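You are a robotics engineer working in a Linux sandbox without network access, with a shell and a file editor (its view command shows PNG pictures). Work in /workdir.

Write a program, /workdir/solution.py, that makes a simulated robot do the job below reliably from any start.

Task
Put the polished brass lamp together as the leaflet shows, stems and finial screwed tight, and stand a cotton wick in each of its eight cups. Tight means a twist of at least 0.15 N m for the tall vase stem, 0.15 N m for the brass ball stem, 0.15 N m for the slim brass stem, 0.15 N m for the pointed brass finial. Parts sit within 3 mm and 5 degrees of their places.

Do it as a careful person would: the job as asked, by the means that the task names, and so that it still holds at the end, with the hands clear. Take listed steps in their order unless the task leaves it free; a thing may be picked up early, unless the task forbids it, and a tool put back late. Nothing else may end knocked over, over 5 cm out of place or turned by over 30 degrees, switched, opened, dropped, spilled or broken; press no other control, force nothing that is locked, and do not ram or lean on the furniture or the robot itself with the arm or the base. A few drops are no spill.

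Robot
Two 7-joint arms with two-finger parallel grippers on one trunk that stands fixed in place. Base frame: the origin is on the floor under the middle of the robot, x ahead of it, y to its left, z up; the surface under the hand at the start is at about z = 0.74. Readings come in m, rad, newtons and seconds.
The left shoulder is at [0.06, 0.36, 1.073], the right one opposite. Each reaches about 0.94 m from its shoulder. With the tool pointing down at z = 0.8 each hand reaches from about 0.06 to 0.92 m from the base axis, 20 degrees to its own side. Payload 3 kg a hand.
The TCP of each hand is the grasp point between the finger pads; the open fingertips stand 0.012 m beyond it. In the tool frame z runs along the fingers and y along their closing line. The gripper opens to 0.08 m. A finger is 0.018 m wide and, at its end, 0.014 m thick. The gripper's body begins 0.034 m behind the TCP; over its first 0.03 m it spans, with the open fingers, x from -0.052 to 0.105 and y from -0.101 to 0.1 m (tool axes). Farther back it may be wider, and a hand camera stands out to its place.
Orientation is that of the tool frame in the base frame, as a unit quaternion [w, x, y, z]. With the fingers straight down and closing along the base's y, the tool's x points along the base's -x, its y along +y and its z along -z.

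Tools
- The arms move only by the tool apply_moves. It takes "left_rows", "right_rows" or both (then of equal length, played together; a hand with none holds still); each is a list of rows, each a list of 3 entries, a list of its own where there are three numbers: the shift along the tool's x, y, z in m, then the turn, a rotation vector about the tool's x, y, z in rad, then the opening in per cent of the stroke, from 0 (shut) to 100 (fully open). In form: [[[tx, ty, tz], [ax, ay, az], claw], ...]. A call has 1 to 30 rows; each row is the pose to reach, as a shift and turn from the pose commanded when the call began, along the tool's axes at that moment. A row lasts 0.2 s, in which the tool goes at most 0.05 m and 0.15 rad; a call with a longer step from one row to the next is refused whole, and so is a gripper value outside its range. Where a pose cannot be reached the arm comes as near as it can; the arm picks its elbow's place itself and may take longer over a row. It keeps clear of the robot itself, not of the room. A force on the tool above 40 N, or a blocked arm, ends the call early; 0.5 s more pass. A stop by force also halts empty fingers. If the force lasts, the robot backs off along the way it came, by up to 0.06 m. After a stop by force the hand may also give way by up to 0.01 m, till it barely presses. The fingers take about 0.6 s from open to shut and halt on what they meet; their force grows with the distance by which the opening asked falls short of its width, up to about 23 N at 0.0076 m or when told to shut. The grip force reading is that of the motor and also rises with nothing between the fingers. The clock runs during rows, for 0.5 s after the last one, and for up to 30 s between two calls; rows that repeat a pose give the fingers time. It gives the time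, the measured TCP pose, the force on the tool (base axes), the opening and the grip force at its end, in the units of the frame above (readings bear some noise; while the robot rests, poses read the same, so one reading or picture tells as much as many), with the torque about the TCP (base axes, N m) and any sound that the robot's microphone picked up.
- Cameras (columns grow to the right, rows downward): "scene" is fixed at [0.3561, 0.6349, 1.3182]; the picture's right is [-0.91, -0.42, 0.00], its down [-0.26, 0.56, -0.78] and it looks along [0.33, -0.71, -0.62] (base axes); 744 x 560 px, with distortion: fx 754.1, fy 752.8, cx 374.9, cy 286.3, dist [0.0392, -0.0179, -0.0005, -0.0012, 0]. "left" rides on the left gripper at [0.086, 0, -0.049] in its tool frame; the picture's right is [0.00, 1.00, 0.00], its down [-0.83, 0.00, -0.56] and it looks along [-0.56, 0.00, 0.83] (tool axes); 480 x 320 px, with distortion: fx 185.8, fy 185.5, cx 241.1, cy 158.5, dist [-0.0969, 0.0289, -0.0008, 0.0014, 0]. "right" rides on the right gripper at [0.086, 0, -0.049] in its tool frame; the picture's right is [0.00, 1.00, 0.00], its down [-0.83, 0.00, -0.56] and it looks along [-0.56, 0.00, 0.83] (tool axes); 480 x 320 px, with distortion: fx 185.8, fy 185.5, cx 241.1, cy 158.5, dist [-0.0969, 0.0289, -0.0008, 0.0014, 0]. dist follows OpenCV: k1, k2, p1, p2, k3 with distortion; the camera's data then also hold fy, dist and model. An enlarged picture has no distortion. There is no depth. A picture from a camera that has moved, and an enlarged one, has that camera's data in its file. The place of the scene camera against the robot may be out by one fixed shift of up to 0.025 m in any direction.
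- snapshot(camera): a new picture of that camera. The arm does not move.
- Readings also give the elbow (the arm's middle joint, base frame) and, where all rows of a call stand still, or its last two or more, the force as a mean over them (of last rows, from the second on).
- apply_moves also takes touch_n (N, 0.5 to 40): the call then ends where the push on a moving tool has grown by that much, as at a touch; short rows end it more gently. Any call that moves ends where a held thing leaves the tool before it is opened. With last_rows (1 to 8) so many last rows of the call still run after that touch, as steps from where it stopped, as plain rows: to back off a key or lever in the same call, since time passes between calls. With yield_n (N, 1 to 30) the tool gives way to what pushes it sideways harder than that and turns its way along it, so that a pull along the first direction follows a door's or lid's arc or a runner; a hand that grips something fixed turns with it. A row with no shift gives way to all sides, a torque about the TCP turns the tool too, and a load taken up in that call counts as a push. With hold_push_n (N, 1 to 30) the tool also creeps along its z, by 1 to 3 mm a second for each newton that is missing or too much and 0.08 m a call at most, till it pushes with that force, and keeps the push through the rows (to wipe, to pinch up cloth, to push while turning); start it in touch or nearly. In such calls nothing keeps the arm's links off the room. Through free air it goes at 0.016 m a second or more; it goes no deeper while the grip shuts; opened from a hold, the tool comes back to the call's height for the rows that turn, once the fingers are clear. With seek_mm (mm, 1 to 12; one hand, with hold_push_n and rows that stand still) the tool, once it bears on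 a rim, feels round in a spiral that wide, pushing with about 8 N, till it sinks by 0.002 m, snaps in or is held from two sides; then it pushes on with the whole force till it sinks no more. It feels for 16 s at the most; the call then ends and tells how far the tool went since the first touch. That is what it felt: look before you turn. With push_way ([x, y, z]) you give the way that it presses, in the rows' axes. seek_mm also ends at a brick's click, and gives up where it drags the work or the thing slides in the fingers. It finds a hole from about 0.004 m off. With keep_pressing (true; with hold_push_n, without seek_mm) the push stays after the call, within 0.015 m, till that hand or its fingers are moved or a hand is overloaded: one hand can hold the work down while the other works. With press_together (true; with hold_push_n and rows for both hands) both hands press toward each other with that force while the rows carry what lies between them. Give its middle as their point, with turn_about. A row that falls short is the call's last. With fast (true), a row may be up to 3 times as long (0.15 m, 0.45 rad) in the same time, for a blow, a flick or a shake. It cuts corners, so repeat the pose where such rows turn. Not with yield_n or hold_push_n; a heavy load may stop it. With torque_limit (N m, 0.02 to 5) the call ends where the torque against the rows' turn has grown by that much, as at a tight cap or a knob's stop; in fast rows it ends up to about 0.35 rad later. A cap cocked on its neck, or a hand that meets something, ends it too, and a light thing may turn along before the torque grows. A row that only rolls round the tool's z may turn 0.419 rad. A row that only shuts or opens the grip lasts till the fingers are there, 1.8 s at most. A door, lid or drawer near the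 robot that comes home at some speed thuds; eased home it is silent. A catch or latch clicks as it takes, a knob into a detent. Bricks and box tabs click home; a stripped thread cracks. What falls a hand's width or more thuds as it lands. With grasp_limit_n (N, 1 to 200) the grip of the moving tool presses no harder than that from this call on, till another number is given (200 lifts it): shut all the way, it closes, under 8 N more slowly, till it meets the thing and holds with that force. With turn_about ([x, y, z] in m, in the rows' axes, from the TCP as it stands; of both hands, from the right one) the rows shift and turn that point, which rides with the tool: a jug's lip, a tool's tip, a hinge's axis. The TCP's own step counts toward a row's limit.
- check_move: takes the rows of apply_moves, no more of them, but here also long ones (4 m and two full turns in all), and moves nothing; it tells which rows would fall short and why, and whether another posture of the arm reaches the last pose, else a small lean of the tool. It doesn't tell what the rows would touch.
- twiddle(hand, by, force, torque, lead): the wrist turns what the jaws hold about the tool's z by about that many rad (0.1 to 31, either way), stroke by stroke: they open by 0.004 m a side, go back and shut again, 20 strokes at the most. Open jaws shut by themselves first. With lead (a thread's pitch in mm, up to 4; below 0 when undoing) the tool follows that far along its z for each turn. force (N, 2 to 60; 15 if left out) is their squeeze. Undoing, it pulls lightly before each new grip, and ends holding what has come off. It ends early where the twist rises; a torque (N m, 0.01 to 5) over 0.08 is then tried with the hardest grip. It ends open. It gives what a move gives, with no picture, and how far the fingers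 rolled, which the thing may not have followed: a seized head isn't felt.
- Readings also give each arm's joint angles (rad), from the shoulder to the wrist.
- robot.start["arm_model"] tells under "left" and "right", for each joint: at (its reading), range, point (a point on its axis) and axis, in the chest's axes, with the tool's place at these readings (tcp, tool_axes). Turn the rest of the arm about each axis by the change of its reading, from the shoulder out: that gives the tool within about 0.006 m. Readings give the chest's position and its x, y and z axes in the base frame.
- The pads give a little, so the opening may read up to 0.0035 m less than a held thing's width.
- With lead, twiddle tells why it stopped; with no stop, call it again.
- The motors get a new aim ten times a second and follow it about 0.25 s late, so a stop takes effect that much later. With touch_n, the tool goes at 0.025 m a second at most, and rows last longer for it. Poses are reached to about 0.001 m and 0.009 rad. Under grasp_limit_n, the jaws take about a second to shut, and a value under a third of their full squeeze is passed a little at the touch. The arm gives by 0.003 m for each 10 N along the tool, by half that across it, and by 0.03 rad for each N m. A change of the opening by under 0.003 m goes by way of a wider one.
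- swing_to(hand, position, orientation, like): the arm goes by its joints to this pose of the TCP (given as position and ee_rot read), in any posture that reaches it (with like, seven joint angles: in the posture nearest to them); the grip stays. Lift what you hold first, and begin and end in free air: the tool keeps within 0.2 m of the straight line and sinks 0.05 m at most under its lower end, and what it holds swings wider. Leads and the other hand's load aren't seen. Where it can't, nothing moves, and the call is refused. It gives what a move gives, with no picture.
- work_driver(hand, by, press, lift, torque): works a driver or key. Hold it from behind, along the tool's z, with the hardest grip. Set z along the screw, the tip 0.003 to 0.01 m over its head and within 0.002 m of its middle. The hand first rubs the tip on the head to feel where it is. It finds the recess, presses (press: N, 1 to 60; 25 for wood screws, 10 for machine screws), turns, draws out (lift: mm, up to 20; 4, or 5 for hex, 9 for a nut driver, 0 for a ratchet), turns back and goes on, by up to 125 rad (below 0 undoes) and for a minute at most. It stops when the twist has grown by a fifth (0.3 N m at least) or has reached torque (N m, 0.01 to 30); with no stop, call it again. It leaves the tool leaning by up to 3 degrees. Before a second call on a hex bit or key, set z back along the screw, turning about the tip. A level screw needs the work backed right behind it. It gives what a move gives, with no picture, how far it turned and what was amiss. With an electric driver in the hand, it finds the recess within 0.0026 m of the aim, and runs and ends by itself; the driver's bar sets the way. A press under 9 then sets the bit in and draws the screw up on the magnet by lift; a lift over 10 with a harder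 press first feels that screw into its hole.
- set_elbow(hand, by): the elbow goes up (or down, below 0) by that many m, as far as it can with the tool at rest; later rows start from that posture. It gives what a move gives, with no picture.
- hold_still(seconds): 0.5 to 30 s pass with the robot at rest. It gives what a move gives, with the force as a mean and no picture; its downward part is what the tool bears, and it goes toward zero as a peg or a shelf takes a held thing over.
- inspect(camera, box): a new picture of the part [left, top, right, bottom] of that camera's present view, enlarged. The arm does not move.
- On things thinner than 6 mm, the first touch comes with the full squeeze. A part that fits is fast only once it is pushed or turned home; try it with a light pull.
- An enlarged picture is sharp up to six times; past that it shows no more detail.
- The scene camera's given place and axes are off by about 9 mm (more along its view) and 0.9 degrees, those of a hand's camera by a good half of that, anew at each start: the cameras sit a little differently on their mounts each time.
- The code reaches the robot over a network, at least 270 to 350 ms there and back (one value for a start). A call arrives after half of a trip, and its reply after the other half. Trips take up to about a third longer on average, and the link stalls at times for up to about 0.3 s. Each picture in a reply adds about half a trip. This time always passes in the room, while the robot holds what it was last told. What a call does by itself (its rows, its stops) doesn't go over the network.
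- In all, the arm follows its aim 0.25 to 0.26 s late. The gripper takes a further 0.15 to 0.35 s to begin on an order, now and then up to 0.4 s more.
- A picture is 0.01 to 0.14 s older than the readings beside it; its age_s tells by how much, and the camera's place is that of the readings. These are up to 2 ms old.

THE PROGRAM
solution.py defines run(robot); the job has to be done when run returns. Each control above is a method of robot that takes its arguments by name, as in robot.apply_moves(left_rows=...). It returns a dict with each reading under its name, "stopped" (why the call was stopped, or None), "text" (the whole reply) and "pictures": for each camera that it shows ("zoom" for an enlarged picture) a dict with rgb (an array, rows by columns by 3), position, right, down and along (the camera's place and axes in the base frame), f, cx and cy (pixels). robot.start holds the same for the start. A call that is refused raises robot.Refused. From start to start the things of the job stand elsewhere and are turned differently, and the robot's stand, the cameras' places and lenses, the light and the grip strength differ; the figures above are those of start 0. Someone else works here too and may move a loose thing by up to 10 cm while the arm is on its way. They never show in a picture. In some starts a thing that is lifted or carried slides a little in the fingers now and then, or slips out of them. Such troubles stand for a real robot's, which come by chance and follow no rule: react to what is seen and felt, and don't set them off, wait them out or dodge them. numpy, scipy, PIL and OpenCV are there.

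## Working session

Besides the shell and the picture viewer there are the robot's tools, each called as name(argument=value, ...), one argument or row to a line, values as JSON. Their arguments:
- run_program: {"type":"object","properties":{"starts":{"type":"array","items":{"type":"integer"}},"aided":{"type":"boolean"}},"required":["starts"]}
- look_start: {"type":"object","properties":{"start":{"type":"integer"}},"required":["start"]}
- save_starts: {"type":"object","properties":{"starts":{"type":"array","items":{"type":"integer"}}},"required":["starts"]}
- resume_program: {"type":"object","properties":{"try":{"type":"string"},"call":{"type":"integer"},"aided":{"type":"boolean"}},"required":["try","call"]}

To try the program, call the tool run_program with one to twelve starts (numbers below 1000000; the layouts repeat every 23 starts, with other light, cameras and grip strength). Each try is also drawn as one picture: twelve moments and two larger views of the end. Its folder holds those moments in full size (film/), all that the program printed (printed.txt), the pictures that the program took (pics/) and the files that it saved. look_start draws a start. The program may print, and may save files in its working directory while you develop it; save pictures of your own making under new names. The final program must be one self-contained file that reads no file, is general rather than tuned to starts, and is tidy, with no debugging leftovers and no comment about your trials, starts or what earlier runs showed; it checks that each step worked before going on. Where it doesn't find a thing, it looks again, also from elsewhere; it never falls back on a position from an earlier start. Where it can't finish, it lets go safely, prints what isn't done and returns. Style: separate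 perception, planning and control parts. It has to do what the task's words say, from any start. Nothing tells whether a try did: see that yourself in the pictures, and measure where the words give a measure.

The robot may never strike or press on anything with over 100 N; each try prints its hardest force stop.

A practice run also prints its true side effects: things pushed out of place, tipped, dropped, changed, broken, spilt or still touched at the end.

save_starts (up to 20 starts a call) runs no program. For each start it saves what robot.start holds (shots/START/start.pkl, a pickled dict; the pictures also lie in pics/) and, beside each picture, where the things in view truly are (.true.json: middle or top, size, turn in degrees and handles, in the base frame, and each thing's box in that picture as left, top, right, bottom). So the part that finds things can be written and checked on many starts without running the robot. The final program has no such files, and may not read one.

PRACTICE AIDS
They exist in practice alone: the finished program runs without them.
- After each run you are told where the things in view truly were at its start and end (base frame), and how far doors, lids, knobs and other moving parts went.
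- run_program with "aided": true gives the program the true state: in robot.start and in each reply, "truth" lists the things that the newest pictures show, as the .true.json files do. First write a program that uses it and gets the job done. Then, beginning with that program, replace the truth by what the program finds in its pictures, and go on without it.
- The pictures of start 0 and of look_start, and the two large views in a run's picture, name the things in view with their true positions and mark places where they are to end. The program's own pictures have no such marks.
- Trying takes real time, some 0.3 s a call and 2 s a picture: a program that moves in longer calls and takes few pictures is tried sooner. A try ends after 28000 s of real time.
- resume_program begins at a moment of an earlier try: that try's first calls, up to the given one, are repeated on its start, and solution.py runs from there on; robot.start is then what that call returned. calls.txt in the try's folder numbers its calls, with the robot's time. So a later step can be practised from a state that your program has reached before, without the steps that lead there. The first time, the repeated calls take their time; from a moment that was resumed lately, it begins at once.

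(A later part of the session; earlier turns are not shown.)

```bash
cd /workdir && cat src/r_work.py src/s_job.py
```

```text
SEATED = 0.18
TWISTS = (0.25, 0.21, 0.18, 0.16)


class HoleSearch:
    """A belief about where a stud's tip is. A bore's mouth is a cone, so the nearer a miss, the deeper it ends."""

    MOUTH, CATCH = 2.6 * MM, 0.75 * MM

    def __init__(self, tip):
        steps = np.linspace(-4, 4, 41) * MM
        offsets = np.array([(x, y, 0) for x in steps for y in steps])
        spread = np.linalg.norm(offsets, axis=1) / MM
        self.places, self.heights = tip + offsets, tip[2] + steps
        self.belief = np.outer(np.exp(-0.5 * (spread / 0.7) ** 2) + 0.05 * np.exp(-0.5 * (spread / 1.7) ** 2),
                               np.exp(-0.5 * (steps / MM - 0.3) ** 2))

    def catches(self, aims):
        return np.exp(-(apart(aims[..., None, :], self.places) / self.CATCH) ** 3)

    def best(self):
        return self.places[(self.catches(self.places) @ self.belief.sum(1)).argmax()]

    def missed(self, base):
        """Take in where the part's base was stopped."""
        sinks = np.maximum(self.MOUTH - apart(self.places, base), 0)
        errors = base[2] + sinks[:, None] - self.heights
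        self.belief *= (1 - 0.85 * self.catches(base))[:, None] * (np.exp(-0.5 * (errors / (0.3 * MM)) ** 2) + 0.05)
        self.belief /= self.belief.sum()


class Worker:
    """The skills of a hand with one part: taking it, standing it, putting it on the stud and screwing it."""

    def __init__(self, hand, bench):
        self.hand, self.bench = hand, bench
        self.hold_seen = True

    def sight(self, thing, reach):
        """Look closely at a thing and correct its pose. Gives the picture."""
        view = self.hand.zoom_on([thing], reach + 5 * MM)
        pose, support = locate(thing, view, reach, self.bench.hiding(thing))
        note("sight", thing, pose, support)
        if support < enough(thing.part):
            raise Lost(thing, "is not where it was")
        self.bench.place(thing, pose)
        return view

    def glimpse(self, thing, reach):
        """Like a sight, but it may come to nothing where something is in the way. Gives the pictures that show it."""
        try:
            return [self.sight(thing, reach)]
        except Lost:
            if self.bench.space().sees(self.hand.preview().pose.at, thing) > 6 * MM:
                raise
            return []

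    def take(self, thing, grasp):
        """Pick up a thing, looking at it again on the way down."""
        hand, hold, planned = self.hand, grasp.hold, replace(thing)

        def over(height):
            if np.linalg.norm(thing.ends - planned.ends, axis=1).max() > 5 * MM:
                raise Shifted(f"the {thing.part.name} is off the place that was planned for")
            return grasp.pose.shifted(thing.middle - planned.middle + UP * height)

        def descend(height):
            if hand.feel(over(height), 6) and hand.pose.at[2] > over(height + 3 * MM).at[2]:
                raise Missed(thing, "could not be got at")

        hand.opening = hold.gap
        hand.enter(grasp.pose, UP * grasp.lift, self.bench.space())
        views = self.glimpse(thing, 0.02)
        descend(0.036)
        views += self.glimpse(thing, 6 * MM if views else 0.012)
        if len(views) == 2:
            thing.pose = triangulate(thing, views, self.bench.hiding(thing))
        note("both", thing, thing.pose)
        descend(0.0)
        hand.grip(0, grasp_limit_n=8 if thing.part is WICK else 200)
        if not -4.5 * MM < hand.width - hold.width < 5 * MM:
            hand.grip(hold.gap)
            raise Missed(thing, "did not come between the fingers")
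        hand.take_up(thing, hold, hold.after if hold.thin and not thing.fallen else self.measure_hold(thing))
        hand.source = hand.aim
        note("held", thing, hand.held)
        hand.move(hand.aim.shifted(UP * 0.008), pace=0.004)
        hand.withdraw(0.02)

    def measure_hold(self, thing):
        """The pose in the tool's frame of a thing that is gripped but still rests where it was."""
        view = self.hand.zoom_on([thing], 6 * MM)
        pose, support = fit(thing.model, [view], SLIDING, 2.5 * MM, self.bench.hiding(thing), thing.part.balance)
        note("gripped", thing, pose, support)
        tool = self.hand.tool_in(view)
        centred = thing.pose.shifted(-tool.axes[:, 1] * tool.inward(thing.middle)[1] * (1, 1, 0))
        credible = support > (0.6 if thing.part is WICK else 0.35) and apart(pose.at, centred.at) < 3 * MM
        return tool.inverse() @ (pose if credible else centred)

    def check_hold(self):
        """See whether the part has slid in the fingers, and note how it sits now. Tells whether it has."""
        hand, thing = self.hand, self.hand.load
        view = hand.zoom_on([thing], 0.012)
        pose, support, before = refit_held(thing, hand.tool_in(view), view, hand.hold.thin)
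        shift = np.linalg.norm(Thing(thing.part, pose).ends - thing.ends, axis=1).max()
        note("hold", thing, pose, support, before, shift, hand.tool_in(view).inverse() @ pose)
        self.hold_seen = max(support, before) > 0.3
        slid = self.hold_seen and shift > MM and support > before + 0.1
        if slid:
            hand.take_up(thing, hand.hold, hand.tool_in(view).inverse() @ pose)
        return slid

    def carry_to(self, spot, aside=0.0):
        """Carry the part to over a spot. Gives the tool pose that sets it there."""
        hand, thing = self.hand, self.hand.load
        for _ in range(4):
            pose = footing(hand.arm, thing.part, spot, hand.held, hand.hold.gap)[1]
            if pose is None:
                raise NoWay(f"the {thing.part.name} can't be set down as it is held")
            hand.enter(pose, UP * spot.lift - aside * pose.axes[:, 0], self.bench.space([thing]), 0.025)
            if not self.check_hold():
                return pose
        raise Trouble(f"the {thing.part.name} keeps sliding in the fingers")

    def carry_to_lamp(self, spot, top, aside=0.0):
        """Carry the part to over a spot on this part of the lamp. Gives its yaw there, and a picture of the lamp."""
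        yaw = (self.carry_to(spot, aside) @ self.hand.held).yaw
        if not self.hold_seen:
            raise Trouble(f"the {self.hand.load.part.name} can't be made out in the fingers")
        before = top.pose.at
        view = self.sight(top, 8 * MM)
        if apart(top.pose.at, before) > 6 * MM:
            raise Shifted("the lamp has moved")
        return yaw, view

    def tool_for(self, base, yaw):
        return upright(*base, yaw) @ self.hand.held.inverse()

    def lower(self, height, force, step):
        """Lower the part's base to this height. Tells whether it met something on the way."""
        return self.hand.feel(self.hand.aim.shifted(UP * (height - self.hand.load.pose.at[2])), force, step)

    def let_go(self):
        hand = self.hand
        hand.load = None
        hand.grip(hand.hold.gap)

    def stand(self, spot):
        """Set the part down on the table. A wick is too light and soft to be felt landing."""
        hand, thing = self.hand, self.hand.load
        pose = self.carry_to(spot)
        depth = -0.3 * MM if thing.part is WICK and self.hold_seen else 5 * MM
        hand.move(pose.shifted(UP * 0.045), pace=0.02)
        if not hand.feel(pose.shifted(UP * 0.007), 4):
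            hand.feel(pose.shifted(-UP * depth), 3.5, 1.2 * MM)
        elif self.hold_seen:
            self.bench.taken.append(spot.pose.at)
            raise Trouble(f"something stands where the {thing.part.name} was to go")
        self.let_go()
        thing.pose = upright(*spot.pose.at, thing.pose.yaw)
        hand.withdraw()
        self.glimpse(thing, 0.012)

    def put_back(self):
        """Leave the part where it was taken from."""
        hand = self.hand
        hand.enter(hand.source, UP * 0.06, self.bench.space([hand.load]), 0.025)
        hand.feel(hand.source, 4)
        self.let_go()
        hand.withdraw()

    def stud_place(self, view):
        """Where the tip of the lamp's stud is. A loose part round it may be off its middle."""
        lamp = self.bench.lamp
        if lamp.stem is not lamp.parts[-1]:
            pose, _ = fit(lamp.stem.model, [view], SLIDING[:2] * 0.06, MM, self.bench.hiding(lamp.stem))
            lamp.place(lamp.stem, pose)
        return lamp.tip

    def find_stud(self, tip, yaw):
        """Dab the part lightly on the stud's tip till its bore goes over it."""
        hand, thing = self.hand, self.hand.load
        search = HoleSearch(tip)
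        hand.move(self.tool_for(tip + UP * 0.025, yaw), pace=0.015)
        self.check_hold()
        for attempt in range(30):
            hand.move(self.tool_for(search.best() + UP * 3.5 * MM, yaw), pace=0.008)
            blocked = self.lower(tip[2] - 4 * MM, 2.5, 0.8 * MM)
            note("peck", blocked, thing.pose.at - tip)
            if not blocked or thing.pose.at[2] < tip[2] - 2.7 * MM:
                return
            search.missed(thing.pose.at)
            hand.move(hand.aim.shifted(UP * 4 * MM), pace=0.004)
            if attempt % 3 == 0:
                self.check_hold()
        raise Trouble(f"the {thing.part.name} does not go over the stud")

    def mount(self, spot):
        """Lower the part over the lamp's stud till it rests on the part below or on its thread, and leave it there."""
        hand, thing, lamp = self.hand, self.hand.load, self.bench.lamp
        yaw, view = self.carry_to_lamp(spot, lamp.parts[-1], 0.03 if thing.part.cups else 0.0)
        self.find_stud(self.stud_place(view), yaw)
        rest = lamp.perch(thing.part)
        for force in (5, 8):
            self.lower(rest[2] - 2.5 * MM, force, 2 * MM)
            note("rest", thing.pose.at - lamp.tip, thing.pose.at[2] - rest[2])
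            if thing.pose.at[2] < rest[2] + 2.5 * MM:
                break
        else:
            raise Trouble(f"the {thing.part.name} sticks on the stud")
        self.let_go()
        self.bench.put_on(thing, thing.pose.yaw)
        hand.withdraw()
        self.sight(thing, 4 * MM)

    def turn_top(self, by, twist, squeeze=60):
        """Set the hand squarely round the lamp's top part and turn it. Tells whether the twist rose as asked."""
        hand, lamp = self.hand, self.bench.lamp
        top = lamp.parts[-1]
        axes = hand_axes(hand.arm.yaw_and_lean(hand.aim)[0])
        hand.feel(Pose(top.pose.outward(UP * top.part.grip_height), axes), 6, 2.5 * MM)
        rolled, risen = hand.twiddle(by=by, force=squeeze, torque=twist, lead=float(np.copysign(top.part.lead, by)))
        turns = np.clip(np.copysign(rolled, by) / (2 * np.pi), lamp.turns_left - top.part.turns, lamp.turns_left)
        top.pose = top.pose.shifted(-UP * turns * top.part.lead * MM)
        return risen

    def screw(self, grasp):
        """Run the lamp's top part down its thread and tighten it as far as the fingers can."""
        hand, lamp = self.hand, self.bench.lamp
        top = lamp.parts[-1]
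        hand.opening = grasp.hold.gap
        hand.enter(grasp.pose, UP * grasp.lift, self.bench.space())
        runs = [(15, 15)] * (top.part.turns // 3) + [(9, 60)] * 2
        seated = any(self.turn_top(by, SEATED, squeeze) for by, squeeze in runs)
        if lamp.turns_left > 1:
            self.turn_top(2 * np.pi * (lamp.turns_left - top.part.turns) - 1, 1.0)
            hand.grip(grasp.hold.gap)
            raise Trouble(f"the {top.part.name} went askew on its thread")
        top.pose = top.pose.shifted(-UP * lamp.turns_left * top.part.lead * MM)
        if any(self.turn_top(1, twist) for twist in TWISTS if twist > SEATED or not seated) or seated:
            lamp.tight.add(top.part)
        note("screwed", top, seated, top.part in lamp.tight)
        hand.grip(grasp.hold.gap)
        hand.withdraw()
        self.sight(top, 4 * MM)

    def set_wick(self, spot, dish, cup):
        """Stand the wick in a cup."""
        hand, wick = self.hand, self.hand.load
        yaw, _ = self.carry_to_lamp(spot, dish)
        hand.move(self.tool_for(dish.floor_of(cup) + UP * 0.02, yaw), pace=0.015)
        self.check_hold()
        floor = cup_floor(dish, cup, hand.zoom(dish.floor_of(cup), 0.022), 0.6 * MM, self.bench.hiding(dish))
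        note("floor", floor - dish.floor_of(cup))
        correction = np.zeros(3)
        for _ in range(5):
            hand.move(*(self.tool_for(floor + correction + UP * height, yaw) for height in (0.013, 0.008)), pace=0.008)
            self.lower(floor[2] + 0.8 * MM, 3, 1.5 * MM)
            note("cup", wick.pose.at - floor)
            if apart(wick.pose.at, floor) < 0.7 * MM:
                break
            correction -= 0.5 * (wick.pose.at - floor) * (1, 1, 0)
        if wick.pose.at[2] > floor[2] + 4 * MM:
            raise Trouble("the wick does not go into its cup")
        self.let_go()
        wick.pose = Pose(floor)
        self.bench.forget(wick)
        self.bench.lamp.wicks[dish, cup] = wick
        hand.withdraw()

    def wick_astray(self, dish, cup, tolerance):
        """Look at the wick in a cup. Tells whether it leans or is off the cup's middle."""
        wick = self.bench.lamp.wicks[dish, cup]
        view = self.sight(wick, 6 * MM)
        offset = apart(wick.pose.at, cup_floor(dish, cup, view, 4 * MM, self.bench.hiding(dish)))
        lean = lean_of(wick, view, self.bench.hiding(wick))
        note("wick", offset, lean)
        return offset > tolerance or lean > 0.1


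# --------------------------------------------------------------------------
# The job
# --------------------------------------------------------------------------


class Job:
    """Chooses the next step from what is known of the table, and deals with steps that go wrong."""

    PATIENCE = 30

    def __init__(self, robot):
        self.robot = robot
        readings = dict(robot.start)
        self.hands = {side: Hand(robot, side, readings) for side in SIDES}
        self.bench = Bench(Clutter())
        self.scout = Scout(self.hands, self.bench)
        self.origin = self.destination = None
        self.vetted, self.lost, self.unchecked = set(), [], []
        self.tries = Counter()

    @property
    def foot(self):
        return self.bench.lamp.parts[0]

    @property
    def site(self):
        """Where the lamp is to be built."""
        return self.foot.pose.at if self.destination is None else self.destination

    @property
    def planned_lamp(self):
        return self.bench.lamp if self.destination is None else Lamp([Thing(FOOT, Pose(self.destination))])

    def worker(self, arm):
        return Worker(self.scout.call(arm), self.bench)

    def choose_site(self):
        """Choose where to build. Once a part is on the foot, the lamp stays where it is."""
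        self.origin, site = self.foot.pose.at, self.bench.choose_site()
        movable = len(self.bench.lamp.parts) == 1 and self.tries[self.foot] < 4
        self.destination = site if movable and apart(site, self.origin) > 5 * MM else None
        self.vetted.clear()

    def shift(self, thing, grasp, target):
        note("SHIFT", thing, grasp.arm.side, grasp.hold.pitch, grasp.hold.width, grasp.cost, target.pose.at)
        self.tries[thing] += 1
        worker = self.worker(grasp.arm)
        worker.take(thing, grasp)
        worker.stand(target)

    def settle_foot(self):
        """Carry the foot to the site, or else build where it stands."""
        bench, target = self.bench, self.bench.spot_for(self.foot, self.site)
        free = all(apart(thing.middle, self.site) > FOOT.radius + thing.part.radius + 4 * MM for thing in bench.loose)
        grasp = find_grasp(FOOT, bench.spot_of(self.foot), target) if free and self.tries[self.foot] < 4 else None
        if grasp:
            self.shift(self.foot, grasp, target)
        else:
            self.vetted.clear()
        self.origin, self.destination = self.foot.pose.at, None

    def relocate(self, thing, urgent):
        """Move a thing to a handy place, or first a neighbour that is in the way. Tells whether there was a way."""
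        bench, lamp = self.bench, self.planned_lamp

        def handy(place, moved=thing):
            return bench.handy(moved, lamp, place) and (moved is thing or apart(place, thing.middle) > 0.18)

        options = [(thing, handy, 0.0)]
        if not bench.ways_to_lift(thing)[1]:
            options += [(other, partial(handy, moved=other), 0.0) for other in bench.blockers(thing)]
        options += [(thing, handy, give) for give in (5 * MM, 0.01)]
        if urgent or thing.fallen:
            options += [(thing, lambda place: apart(place, thing.pose.at) > 0.05, give) for give in (0.0, 0.01, 0.016)]
        for moved, suits, give in options:
            plan = bench.plan_shift(moved, self.site, suits, give) if self.tries[moved] < 6 else None
            if plan:
                self.shift(moved, *plan)
                return True
        return False

    def vet(self, thing):
        """Move a thing now if it would be hard to take when its turn comes."""
        if self.bench.handy(thing, self.planned_lamp) or self.tries[thing] >= 3 or not self.relocate(thing, False):
            self.vetted.add(thing)

    def park(self, hand):
        """Stand what a hand holds on a free place, or else put it back."""
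        bench, thing = self.bench, hand.load
        worker = self.worker(hand.arm)
        worker.check_hold()
        self.vetted.discard(thing)
        for place in bench.parking_places(thing, self.site, [hand.arm]):
            spot = bench.spot_for(thing, place)
            if footing(hand.arm, thing.part, spot, hand.held, hand.hold.gap)[1]:
                return worker.stand(spot)
        return worker.put_back()

    def add_part(self, part):
        bench = self.bench
        thing = next((thing for thing in bench.loose if thing.part is part), None)
        if thing is None:
            raise Hopeless(f"the {part.name} was not found")
        target = bench.seat_for(thing)
        grasp = None if thing.fallen else find_grasp(part, bench.spot_of(thing), target)
        if grasp:
            note("PART", thing, grasp.arm.side, grasp.cost)
            worker = self.worker(grasp.arm)
            worker.take(thing, grasp)
            worker.mount(target)
        elif not self.relocate(thing, True):
            raise Hopeless(f"the {part.name} can't be got at")

    def set_anew(self, top):
        """Have the lamp's top part lifted off and put on again, if a hand can do that."""
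        self.tries[top.part] += 1
        bench = self.bench
        bench.loose.append(bench.lamp.parts.pop())
        self.vetted.add(top)
        if find_grasp(top.part, bench.spot_of(top), bench.seat_for(top)) is None:
            bench.put_on(top, top.pose.yaw)

    def tighten(self, top):
        """Screw the lamp's top part tight. The dish under it may turn along, so that has to be looked at afterwards."""
        lamp = self.bench.lamp
        grasp = min(map(self.bench.screwing_grasp, ARMS.values()),
                    key=lambda grasp: grasp.cost + 3 * apart(self.hands[grasp.arm.side].aim.at, top.pose.at))
        self.tries[top.part] += 1
        self.unchecked = lamp.dishes + list(lamp.wicks) * (top.part is SLIM)
        if grasp.cost < np.inf:
            self.worker(grasp.arm).screw(grasp)

    def add_wick(self, dish, cup):
        """Fill a cup with the nearest wick that can be brought there. One that is astray in it is set right."""
        bench, floor = self.bench, dish.floor_of(cup)
        wicks = sorted((thing for thing in bench.loose if thing.part is WICK),
                       key=lambda wick: np.linalg.norm(wick.middle - floor))
        wicks = [wick for wick in wicks[:1] if np.linalg.norm(wick.middle - floor) < 0.035] or wicks
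        for wick in wicks:
            target = bench.cup_for(wick, dish, cup)
            grasp = None if wick.fallen else find_grasp(WICK, bench.spot_of(wick), target)
            if grasp:
                note("WICK", wick, grasp.arm.side, grasp.hold.pitch, grasp.cost)
                worker = self.worker(grasp.arm)
                worker.take(wick, grasp)
                self.tries[dish, cup] += 1
                worker.set_wick(target, dish, cup)
                if len(bench.lamp.wicks) == ALL_PARTS.count(WICK):
                    self.unchecked = bench.lamp.dishes + list(bench.lamp.wicks)
                if worker.wick_astray(dish, cup, 2 * MM):
                    self.redo(dish, cup)
                return
        if not any(self.relocate(wick, True) for wick in wicks):
            self.tries[dish, cup] = self.PATIENCE

    def redo(self, dish, cup):
        """Have a wick that is astray in its cup set anew, if a hand can get at it."""
        bench, wick = self.bench, self.bench.lamp.wicks[dish, cup]
        if self.tries[dish, cup] < 3 and find_grasp(WICK, bench.spot_of(wick), bench.cup_for(wick, dish, cup)):
            bench.forget(wick)
            bench.loose.append(wick)
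            self.vetted.add(wick)

    def check(self, item):
        """Look at a dish of the lamp, or at the wick in one of its cups."""
        lamp = self.bench.lamp
        if item in lamp.parts and not self.scout.confirm(item):
            raise Lost(item, "can't be made out")
        if item in lamp.wicks:
            wick, seen = lamp.wicks[item], False
            for hand in self.scout.visit(self.bench.vantages(wick, 3)):
                with suppress(Lost):
                    if not Worker(hand, self.bench).wick_astray(*item, 2.6 * MM):
                        return
                    seen = True
            if not seen:
                raise Lost(wick, "can't be made out in its cup")
            self.redo(*item)

    def step(self):
        """Take the next step. Tells whether there was one."""
        bench, lamp, top = self.bench, self.bench.lamp, self.bench.lamp.parts[-1]
        laden = [hand for hand in self.hands.values() if hand.load]
        unvetted = [thing for thing in bench.loose if thing not in self.vetted]
        cups = [cup for cup in lamp.empty_cups if self.tries[cup] < 6]
        if self.lost:
            self.scout.find_again(self.lost.pop())
        elif laden:
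            self.park(laden[0])
        elif self.origin is None or apart(self.foot.pose.at, self.origin) > 0.02:
            self.choose_site()
        elif unvetted:
            self.vet(min(unvetted, key=lambda thing: apart(thing.pose.at, self.site)))
        elif self.destination is not None:
            self.settle_foot()
        elif top.part.lead and top.part not in lamp.tight and self.tries[top.part] < 3:
            self.tighten(top)
        elif self.unchecked:
            self.check(self.unchecked.pop(0))
        elif cups:
            self.add_wick(*cups[0])
        elif top.part is DISH3 and abs(lamp.twist) > 0.055 and self.tries[DISH3] < 2:
            self.set_anew(top)
        elif lamp.next_part:
            self.add_part(lamp.next_part)
        else:
            return False
        return True

    def recover(self, trouble):
        """Back out of a step that went wrong."""
        note("TROUBLE", type(trouble).__name__, trouble)
        if isinstance(trouble, Lost):
            self.lost.append(trouble.thing)
        for hand in self.hands.values():
            if hand.task and type(trouble) not in (Shifted, Lost):
                self.bench.shunned.append((hand.arm, hand.task))
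            try:
                hand.withdraw()
            except Lost as slip:
                self.lost.append(slip.thing)

    def build(self):
        for _ in range(self.PATIENCE):
            try:
                while self.step():
                    pass
                return
            except Hopeless:
                raise
            except (Trouble, self.robot.Refused) as trouble:
                self.recover(trouble)
        raise Hopeless("too many steps went wrong")

    def stand_clear(self):
        """Put down what is still held, and take both hands away."""
        for hand in self.hands.values():
            with suppress(Trouble, self.robot.Refused):
                hand.withdraw()
                if hand.load:
                    self.park(hand)
            with suppress(Trouble, self.robot.Refused):
                hand.withdraw()
                self.scout.rest(hand)

    def undone(self):
        """List what is not done."""
        lamp = self.bench.lamp
        faults = [f"the {part.name} is not on the lamp" for part in BRASS_PARTS[max(len(lamp.parts), 1):]]
        faults += [f"the {thing.part.name} is not known to be tight" for thing in lamp.parts
                   if thing.part.lead and thing.part not in lamp.tight]
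        empty = ALL_PARTS.count(WICK) - len(lamp.wicks)
        return faults + [f"{empty} of the cups have no wick"] * (empty > 0)


def run(robot):
    job = Job(robot)
    try:
        job.scout.survey()
        job.build()
    except (Trouble, robot.Refused) as trouble:
        print(f"Stopped: {trouble}.")
    job.stand_clear()
    faults = job.undone()
    print(f"Not done: {'; '.join(faults)}." if faults else "The lamp is together and has a wick in each cup.")
```

```bash
cd /workdir && cat src/m_hand.py src/p_scout.py
```

```text
# --------------------------------------------------------------------------
# Control
# --------------------------------------------------------------------------


class Stopped(Trouble):
    """A move ended early, for a reason that was not asked for."""


class Shifted(Trouble):
    """A thing was found off its place, so that the plan for it no longer holds."""


class Lost(Trouble):
    """It is no longer known where a thing is."""

    def __init__(self, thing, reason):
        super().__init__(f"the {thing.part.name} {reason}")
        self.thing = thing


class Missed(Lost):
    """The fingers did not get hold of a thing."""


class Hopeless(Trouble):
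    """There is no use in trying again."""


class Hand:
    """One arm with its gripper and camera.

    Rows count from the commanded pose, which no reading gives, so the hand keeps an estimate of it: its aim.
    Its load is the thing that it holds, and its source the pose at which it took that. Its task is the pose at which it
    is to work, and its entry the pose above that.
    """

    def __init__(self, robot, side, readings):
        self.robot, self.side, self.readings = robot, side, readings
        self.arm = ARMS[side]
        self.camera = Camera()
        self.aim = self.pose
        self.doubt = MM
        self.opening = min(self.width, FULL_OPENING)
        self.load = self.hold = self.source = self.task = self.entry = None
        self.usual_posture = self.reading("joint angles")
        self.cramped = False
        self.lens = robot.snapshot(camera=side)["pictures"][side]
        self.lens_place = self.pose.inverse() @ View(self.lens, self.camera).stated

    def reading(self, name):
        return self.readings[f"{self.side}_{name}"]

    @property
    def pose(self):
        w, x, y, z = self.reading("ee_rot")
        return Pose(np.array(self.reading("position"), float), Rotation.from_quat([x, y, z, w]).as_matrix())

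    @property
    def width(self):
        return self.reading("grip_width")

    @property
    def held(self):
        """The load's pose in the tool's frame."""
        return self.hold.after

    def read(self, reply):
        self.readings.update({name: value for name, value in reply.items() if name != "pictures"})
        return reply

    def take_up(self, thing, hold, held):
        self.load, self.hold = thing, replace(hold, after=held)
        thing.pose = self.pose @ held

    def follow_load(self, stopped):
        """Keep the load's pose in step with the hand, as long as it is still there."""
        thing = self.load
        thing.pose = self.pose @ self.held
        if "left the tool" in stopped or (self.width < MM and not self.hold.thin):
            self.load, thing.pose = None, upright(*on_table(thing.middle), thing.pose.yaw)
            self.take_aim()
            raise Lost(thing, "has slipped out of the fingers")

    def settle_aim(self, travel, scatter):
        """Draw the aim toward the measured pose, the more so the farther the hand has gone unchecked."""
        self.doubt = np.hypot(self.doubt, 0.1 * MM + 0.004 * travel)
        error = self.pose.at - self.aim.at
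        twist = Rotation.from_matrix(self.pose.axes @ self.aim.axes.T).as_rotvec()
        if np.linalg.norm(error) > 5 * MM or np.linalg.norm(twist) > 0.03:
            return self.take_aim()
        gain = self.doubt ** 2 / (self.doubt ** 2 + scatter ** 2)
        self.aim = Pose(self.aim.at + gain * error, turn(0.2 * twist) @ self.aim.axes)
        self.doubt *= np.sqrt(1 - gain)

    def take_aim(self):
        self.aim, self.doubt = self.pose, MM

    def play(self, poses, **options):
        """Run one call through these poses, a row to each."""
        rows = []
        for pose in poses:
            step = self.aim.inverse() @ pose
            rows.append([step.at.tolist(), Rotation.from_matrix(step.axes).as_rotvec().tolist(),
                         float(np.clip(100 * self.opening / FULL_OPENING, 0, 100))])
        start = self.aim
        reply = self.read(self.robot.apply_moves(**{f"{self.side}_rows": rows}, **options))
        way = poses[-1].at - start.at
        travel = np.linalg.norm(way)
        if reply["stopped"] and "as much as was asked" not in reply["stopped"]:
            self.take_aim()
        elif reply["stopped"]:
            self.aim = start.shifted(unit(way) * ((self.pose.at - start.at) @ unit(way)))
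        else:
            self.aim = poses[-1]
            self.settle_aim(travel, 0.6 * MM if travel < 0.1 else 1.5 * MM)
        if self.load:
            self.follow_load(reply["stopped"] or "")
        return reply["stopped"]

    def move(self, *goals, pace=0.04):
        """Go through these poses in free air, easing in and out of each leg, and come to rest."""
        legs = []
        for start, goal in zip((self.aim, *goals), goals):
            legs += self.arm.legs(start, goal, pace)
        legs[-1] += [goals[-1]] * 2
        while legs:
            poses = legs.pop(0)
            while legs and len(poses) + len(legs[0]) <= MAX_ROWS:
                poses = poses + legs.pop(0)
            stopped = self.play(poses)
            if stopped:
                raise Stopped(stopped)
        if np.linalg.norm(self.pose.at - goals[-1].at) > 0.012:
            self.cramped = True
            raise Stopped("the hand fell short")

    def way_to(self, goal, space):
        load = load_balls(self.load.part, self.held) if self.load else None
        return space.route(self.arm, self.aim, goal, max(self.opening, self.width), load)

    def unwind(self, space):
        """Take the hand up and aside as it is turned, and there swing the arm back into its usual posture."""
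        clear = self.arm.rest.shifted(UP * 0.08)
        with suppress(Stopped):
            self.move(*self.way_to(Pose(clear.at, self.aim.axes), space))
        self.cramped = False
        if self.pose.at[2] > clear.at[2] - 0.06:
            x, y, z, w = Rotation.from_matrix(clear.axes).as_quat().tolist()
            self.read(self.robot.swing_to(hand=self.side, position=clear.at.tolist(), orientation=[w, x, y, z],
                                          like=list(self.usual_posture)))
            self.take_aim()

    def travel(self, goal, space, pace=0.04):
        """Go to this pose by a free way. A wrist that has flipped over and an elbow that has strayed are put right."""
        if self.cramped or (abs(self.reading("joint angles")[4]) > 1.7 and not self.load):
            self.unwind(space)
        self.move(*self.way_to(goal, space), pace=pace)
        elbow = self.arm.joints(*stacked([self.pose]))[1][0]
        if np.linalg.norm(elbow - self.reading("elbow")) > 0.08:
            self.read(self.robot.set_elbow(hand=self.side, by=float(elbow[2] - self.reading("elbow")[2])))

    def enter(self, task, offset, space, pace=0.04):
        """Go to the pose from which the hand is to go down to a task."""
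        self.task = task
        self.travel(task.shifted(offset), space, pace)
        self.entry = self.aim

    def withdraw(self, pace=0.015):
        """Rise straight to the height from which the hand went down."""
        if self.entry and self.entry.at[2] > self.aim.at[2] + 2 * MM:
            self.move(self.aim.shifted(UP * (self.entry.at[2] - self.aim.at[2])), pace=pace)
        self.task = self.entry = None

    def feel(self, goal, force, step=4 * MM):
        """Go slowly to this pose. Tells whether the hand met something on the way."""
        count = int(np.clip(np.ceil(np.linalg.norm(goal.at - self.aim.at) / step), 1, MAX_ROWS))
        stopped = self.play(self.arm.between(self.aim, goal, np.arange(1, count + 1) / count), touch_n=force)
        if stopped and "as much as was asked" not in stopped:
            raise Stopped(stopped)
        return bool(stopped)

    def grip(self, opening, **options):
        self.opening = opening
        self.play([self.aim], **options)
        self.doubt = MM

    def twiddle(self, **options):
        """Turn what is between the fingers. Gives how far they rolled, and whether the twist rose as asked."""
        reply = self.read(self.robot.twiddle(hand=self.side, **options))
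        self.opening = self.width
        self.take_aim()
        return abs(reply.get("fingers rolled", 0.0)), "torque asked" in (reply["stopped"] or "")

    def fingers(self):
        return Fingers(self.pose, self.width + 2 * MM, self.camera.margin)

    def tool_in(self, view):
        """Where the tool was when this picture was taken."""
        return view.stated @ self.lens_place.inverse()

    def view_of(self, picture):
        view = View(picture, self.camera, [self.fingers()])
        if self.load:
            self.load.pose = self.tool_in(view) @ self.held
        return view

    def look(self):
        """Take the whole picture."""
        view = self.view_of(self.robot.snapshot(camera=self.side)["pictures"][self.side])
        view.blockers += [Cover(view, [self.load])] if self.load else []
        return view

    def preview(self, pose=None):
        """The view that the camera would have with the hand at this pose."""
        pose = pose or self.pose
        view = View(self.lens, self.camera, [replace(self.fingers(), tool=pose)])
        view.stated = pose @ self.lens_place
        return view

    def zoom(self, points, margin):
        """Take an enlarged picture of these points, with a margin in metres round them."""
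        view = self.preview()
        points = np.reshape(points, (-1, 3))
        pixels = view.project(points)
        pad = margin * view.scale(points.mean(0))
        low, high = pixels.min(0) - pad, pixels.max(0) + pad
        half = view.size / 2 * np.clip(((high - low) / view.size).max(), 1 / 6.5, 1)
        middle = np.clip((low + high) / 2, half, view.size - half)
        box = [int(round(edge)) for edge in (*(middle - half), *(middle + half))]
        return self.view_of(self.robot.inspect(camera=self.side, box=box)["pictures"]["zoom"])

    def zoom_on(self, things, margin):
        corners = [thing.pose.outward(solid.rings(8).reshape(-1, 3)) for thing in things for solid in thing.part.solids]
        return self.zoom(np.concatenate(corners), margin)


class Scout:
    """Takes the hands' cameras round the table and keeps the bench up to date. One hand rests while the other works."""

    def __init__(self, hands, bench):
        self.hands, self.bench = hands, bench

    def rest(self, hand):
        if np.linalg.norm(hand.aim.at - hand.arm.rest.at) > 0.01:
            hand.travel(hand.arm.rest, self.bench.space([hand.load]))

    def call(self, arm):
        """Send the other hand to its rest, and give this arm's hand."""
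        for hand in self.hands.values():
            if hand.arm is not arm:
                self.rest(hand)
        return self.hands[arm.side]

    def open_stops(self, stops):
        """Those pairs of an arm and a tool pose at which there is room for the hand and its load."""
        def free(arm, pose):
            hand = self.hands[arm.side]
            load = load_balls(hand.load.part, hand.held) if hand.load else None
            return self.bench.space([hand.load]).room(arm, [pose], FULL_OPENING, load)[0] > 0.01

        return [(arm, pose) for arm, pose in stops if arm.ease([pose])[0] > 0.006 and free(arm, pose)]

    def go_to(self, arm, pose):
        """Bring a camera to a tool pose. Gives the hand, or None if there is no way."""
        hand = self.call(arm)
        hand.opening = hand.opening if hand.load else FULL_OPENING
        try:
            hand.travel(pose, self.bench.space([hand.load]))
        except NoWay:
            return None
        return hand

    def visit(self, stops):
        """Go to each of these pairs of an arm and a tool pose that can be got to, and yield the hand there."""
        return filter(None, itertools.starmap(self.go_to, self.open_stops(stops)))

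    def sweep(self, stops):
        return [hand.look() for hand in self.visit(stops)]

    def calibrate_from_afar(self, things):
        """Learn the cameras' mounts from enlarged pictures of the largest parts."""
        marks = sorted((thing for thing in things if thing.part not in (COLLAR, RING)),
                       key=lambda thing: -thing.part.radius)
        sightings = []
        for hand in self.visit([(arm, pose) for arm in list(ARMS.values())[::-1] for pose in calibration_posts(arm)]):
            view = hand.preview()
            seen = [mark for mark in marks if in_sight(view, mark.pose.at, 30) == 1
                    and np.linalg.norm(mark.pose.at - view.pose.at) < 0.56]
            sightings += [(hand.zoom_on([mark], 0.02), mark) for mark in seen[:2]]
        calibrate(sightings)

    def examine(self, guesses, stops):
        """Take an enlarged picture of each spot from the post that shows it best, and test what it may be."""
        space, stops = self.bench.space(), self.open_stops(stops)
        previews = [self.hands[arm.side].preview(pose) for arm, pose in stops]
        rounds = {}
        for things in guesses if stops else ():
            costs = [np.linalg.norm(view.pose.at - things[0].middle)
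                     + 30 * max(0.012 - space.sees(view.pose.at, things[0]), 0)
                     + (in_sight(view, things[0].pose.at) < 1) for view in previews]
            rounds.setdefault(int(np.argmin(costs)), []).append(things)
        results = []
        for number in sorted(rounds):
            hand = self.go_to(*stops[number])
            for things in rounds[number] if hand else ():
                view = hand.zoom_on(things, 0.02)
                results.append([recognise(thing, view, self.bench.hiding(thing)) for thing in things])
        return results

    def examine_wicks(self, spots, stops, fallen):
        """Add those of the missing wicks to the bench that are at these spots."""
        count = self.bench.missing.count(WICK)
        guesses = [[Thing(WICK, pose) for pose in postures(WICK, spot, fallen)] for spot in spots]
        known = [thing for thing in self.bench.things if thing.part is WICK]
        self.bench.loose += surest_wicks(self.examine(guesses, stops), known)[:count]

    def search(self, stops, fallen, views=None):
        """Look from these posts for the missing parts, on the table where no known thing stands."""
        bench, views = self.bench, views or self.sweep(stops)
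        for view in views:
            view.blockers += [*bench.clutter.boards, Cover(view, bench.things)]

        def allowed(spot):
            return not covered(spot, bench.things) and all(board.distance(spot) > 0 for board in bench.clutter.boards)

        kinds = [part for part in BRASS_PARTS if part in bench.missing]
        guesses = [[thing for score, thing in options[:20 if fallen else 3] if score > options[0][0] - 0.2]
                   for options in guess_brass(views, kinds, fallen) if allowed(options[0][1].pose.at)]
        bench.loose += [thing for _, thing in share_out(self.examine(guesses, stops), 0.45)]
        count = bench.missing.count(WICK)
        spots = wick_spots(views, allowed, 0.15 if fallen else 0.4) if count else []
        spots = [bench.clutter.ground(spot) for spot in spots]
        for batch in (spots[:count], spots[count:count + 6]):
            if WICK in bench.missing:
                self.examine_wicks(batch, stops, fallen)

    def search_dishes(self):
        """Look for missing wicks in the dishes, which they may have fallen into."""
        for dish in [thing for thing in self.bench.things if thing.part.cups]:
            for stop in self.bench.vantages(dish, 3):
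                for hand in self.visit([stop] * (WICK in self.bench.missing)):
                    others = [thing for thing in self.bench.things if thing.part is WICK]
                    self.examine_wicks(pale_spots(dish, hand.zoom_on([dish], 0.01), others), [stop], True)

    def take_stock(self, place):
        """Look at the loose things round a place, where they may have been knocked, and forget those that are gone."""
        for thing in [thing for thing in self.bench.loose if apart(thing.middle, place) < 0.22]:
            if not self.confirm(thing):
                self.bench.forget(thing)

    def search_round(self, place):
        """Look for the missing parts from the posts near a place, and then from others till all are found."""
        near = sorted(self.open_stops(all_posts()), key=lambda stop: apart(stop[1].at, place))[:8]
        self.search(sorted(near, key=lambda stop: stop[0].side), True)
        if self.bench.missing:
            self.take_stock(place)
        for yaw, offset in ((-0.7, 0.05), (0.7, -0.03)):
            if self.bench.missing:
                self.search(all_posts(yaw, offset), True)
            if WICK in self.bench.missing and yaw < 0:
                self.search_dishes()

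    def survey(self):
        """Calibrate the cameras, map the clutter and find all parts."""
        bench, stops = self.bench, all_posts()
        for hand in self.hands.values():
            hand.move(Pose(on_table(hand.aim.at) + UP * (hand.arm.rest.at[2] - TABLE_Z), hand.aim.axes))
        views = self.sweep(stops)
        for hand in self.hands.values():
            hand.camera.learn_grey([view for view in views if view.camera is hand.camera])
        self.calibrate_from_afar([thing for _, thing in share_out(guess_brass(views, BRASS_PARTS), 0.5)])
        points, brightness = stereo_points(views), bright_table(views)
        bench.clutter = Clutter.mapped(points[points[:, 2] > TABLE_Z + 0.115], brightness, [])
        self.search(stops, False, views)
        for yaw, offset in ((-0.7, 0.05), (0.7, -0.03)):
            if bench.missing:
                self.search(all_posts(yaw, offset), False)
        if FOOT in bench.missing:
            raise Trouble("the lamp foot was not found")
        bench.clutter = Clutter.mapped(points, brightness, bench.loose)
        bench.extent = np.array([thing.pose.at[:2] for thing in bench.loose])
        bench.lamp.parts = [thing for thing in bench.loose if thing.part is FOOT]
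        bench.forget(bench.lamp.parts[0])

    def confirm(self, thing):
        """Look at a thing from up to two sides and correct its pose. Tells whether it is about where it was."""
        may_have_fallen = thing.part.balance and thing not in self.bench.lamp.parts
        for hand in self.visit(self.bench.vantages(thing, 2)):
            pose, support = locate(thing, hand.zoom_on([thing], 0.025), 0.02, self.bench.hiding(thing))
            note("confirm", thing, pose, support)
            if support > enough(thing.part) + (0.2 if may_have_fallen else 0.08):
                self.bench.place(thing, pose)
                return True
        return False

    def find_lamp(self):
        """Find the lamp anew, from high above. It is the largest brass thing that is not known to be something else."""
        bench, foot = self.bench, self.bench.lamp.parts[0]
        views = self.sweep([(arm, pose.shifted(UP * 0.07)) for arm, pose in all_posts()])
        for view in views:
            view.blockers += [*bench.clutter.boards, Cover(view, bench.loose)]
        for spot, _ in sorted(brass_spots(views), key=lambda found: -found[1])[:3]:
            nearest = sorted(views, key=lambda view: apart(view.pose.at, spot))[:5]
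            bench.place(foot, best_match(FOOT, [Pose(spot)], nearest, 0.03)[1])
            if self.confirm(foot) or self.confirm(bench.lamp.stem):
                return
        raise Hopeless("the lamp was not found again")

    def find_on_stud(self, thing):
        """See whether the lamp's next part has dropped onto the stud. If it has, it counts as put on."""
        bench, lamp, before = self.bench, self.bench.lamp, thing.pose
        if thing.part is not lamp.next_part or apart(before.at, lamp.seat) > 0.06:
            return False
        thing.pose = upright(*lamp.perch(thing.part), before.yaw)
        sightings = [locate(thing, hand.zoom_on([thing], 0.01), 3 * MM, bench.hiding(thing))
                     for hand in self.visit(bench.vantages(thing, 2))]
        note("stud", *itertools.chain(*sightings))
        if sightings and all(support > enough(thing.part) and apart(pose.at, lamp.seat) < 4 * MM
                             for pose, support in sightings):
            bench.put_on(thing, sightings[-1][0].yaw)
            return True
        thing.pose = before
        return False

    def find_again(self, thing):
        """Find a thing that is not where it was. What was on the lamp counts as on it unless it turns up elsewhere."""
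        bench, lamp = self.bench, self.bench.lamp
        if thing in lamp.parts:
            self.find_lamp()
        if thing is lamp.parts[0] or self.find_on_stud(thing) or self.confirm(thing) or thing in lamp.parts[:-1]:
            return
        before = Lamp(list(lamp.parts), dict(lamp.wicks))
        lamp.parts = [other for other in lamp.parts if other is not thing]
        bench.forget(thing)
        count = bench.missing.count(thing.part)
        self.search_round(thing.pose.at)
        if bench.missing.count(thing.part) == count:
            lamp.parts, lamp.wicks = before.parts, before.wicks
```

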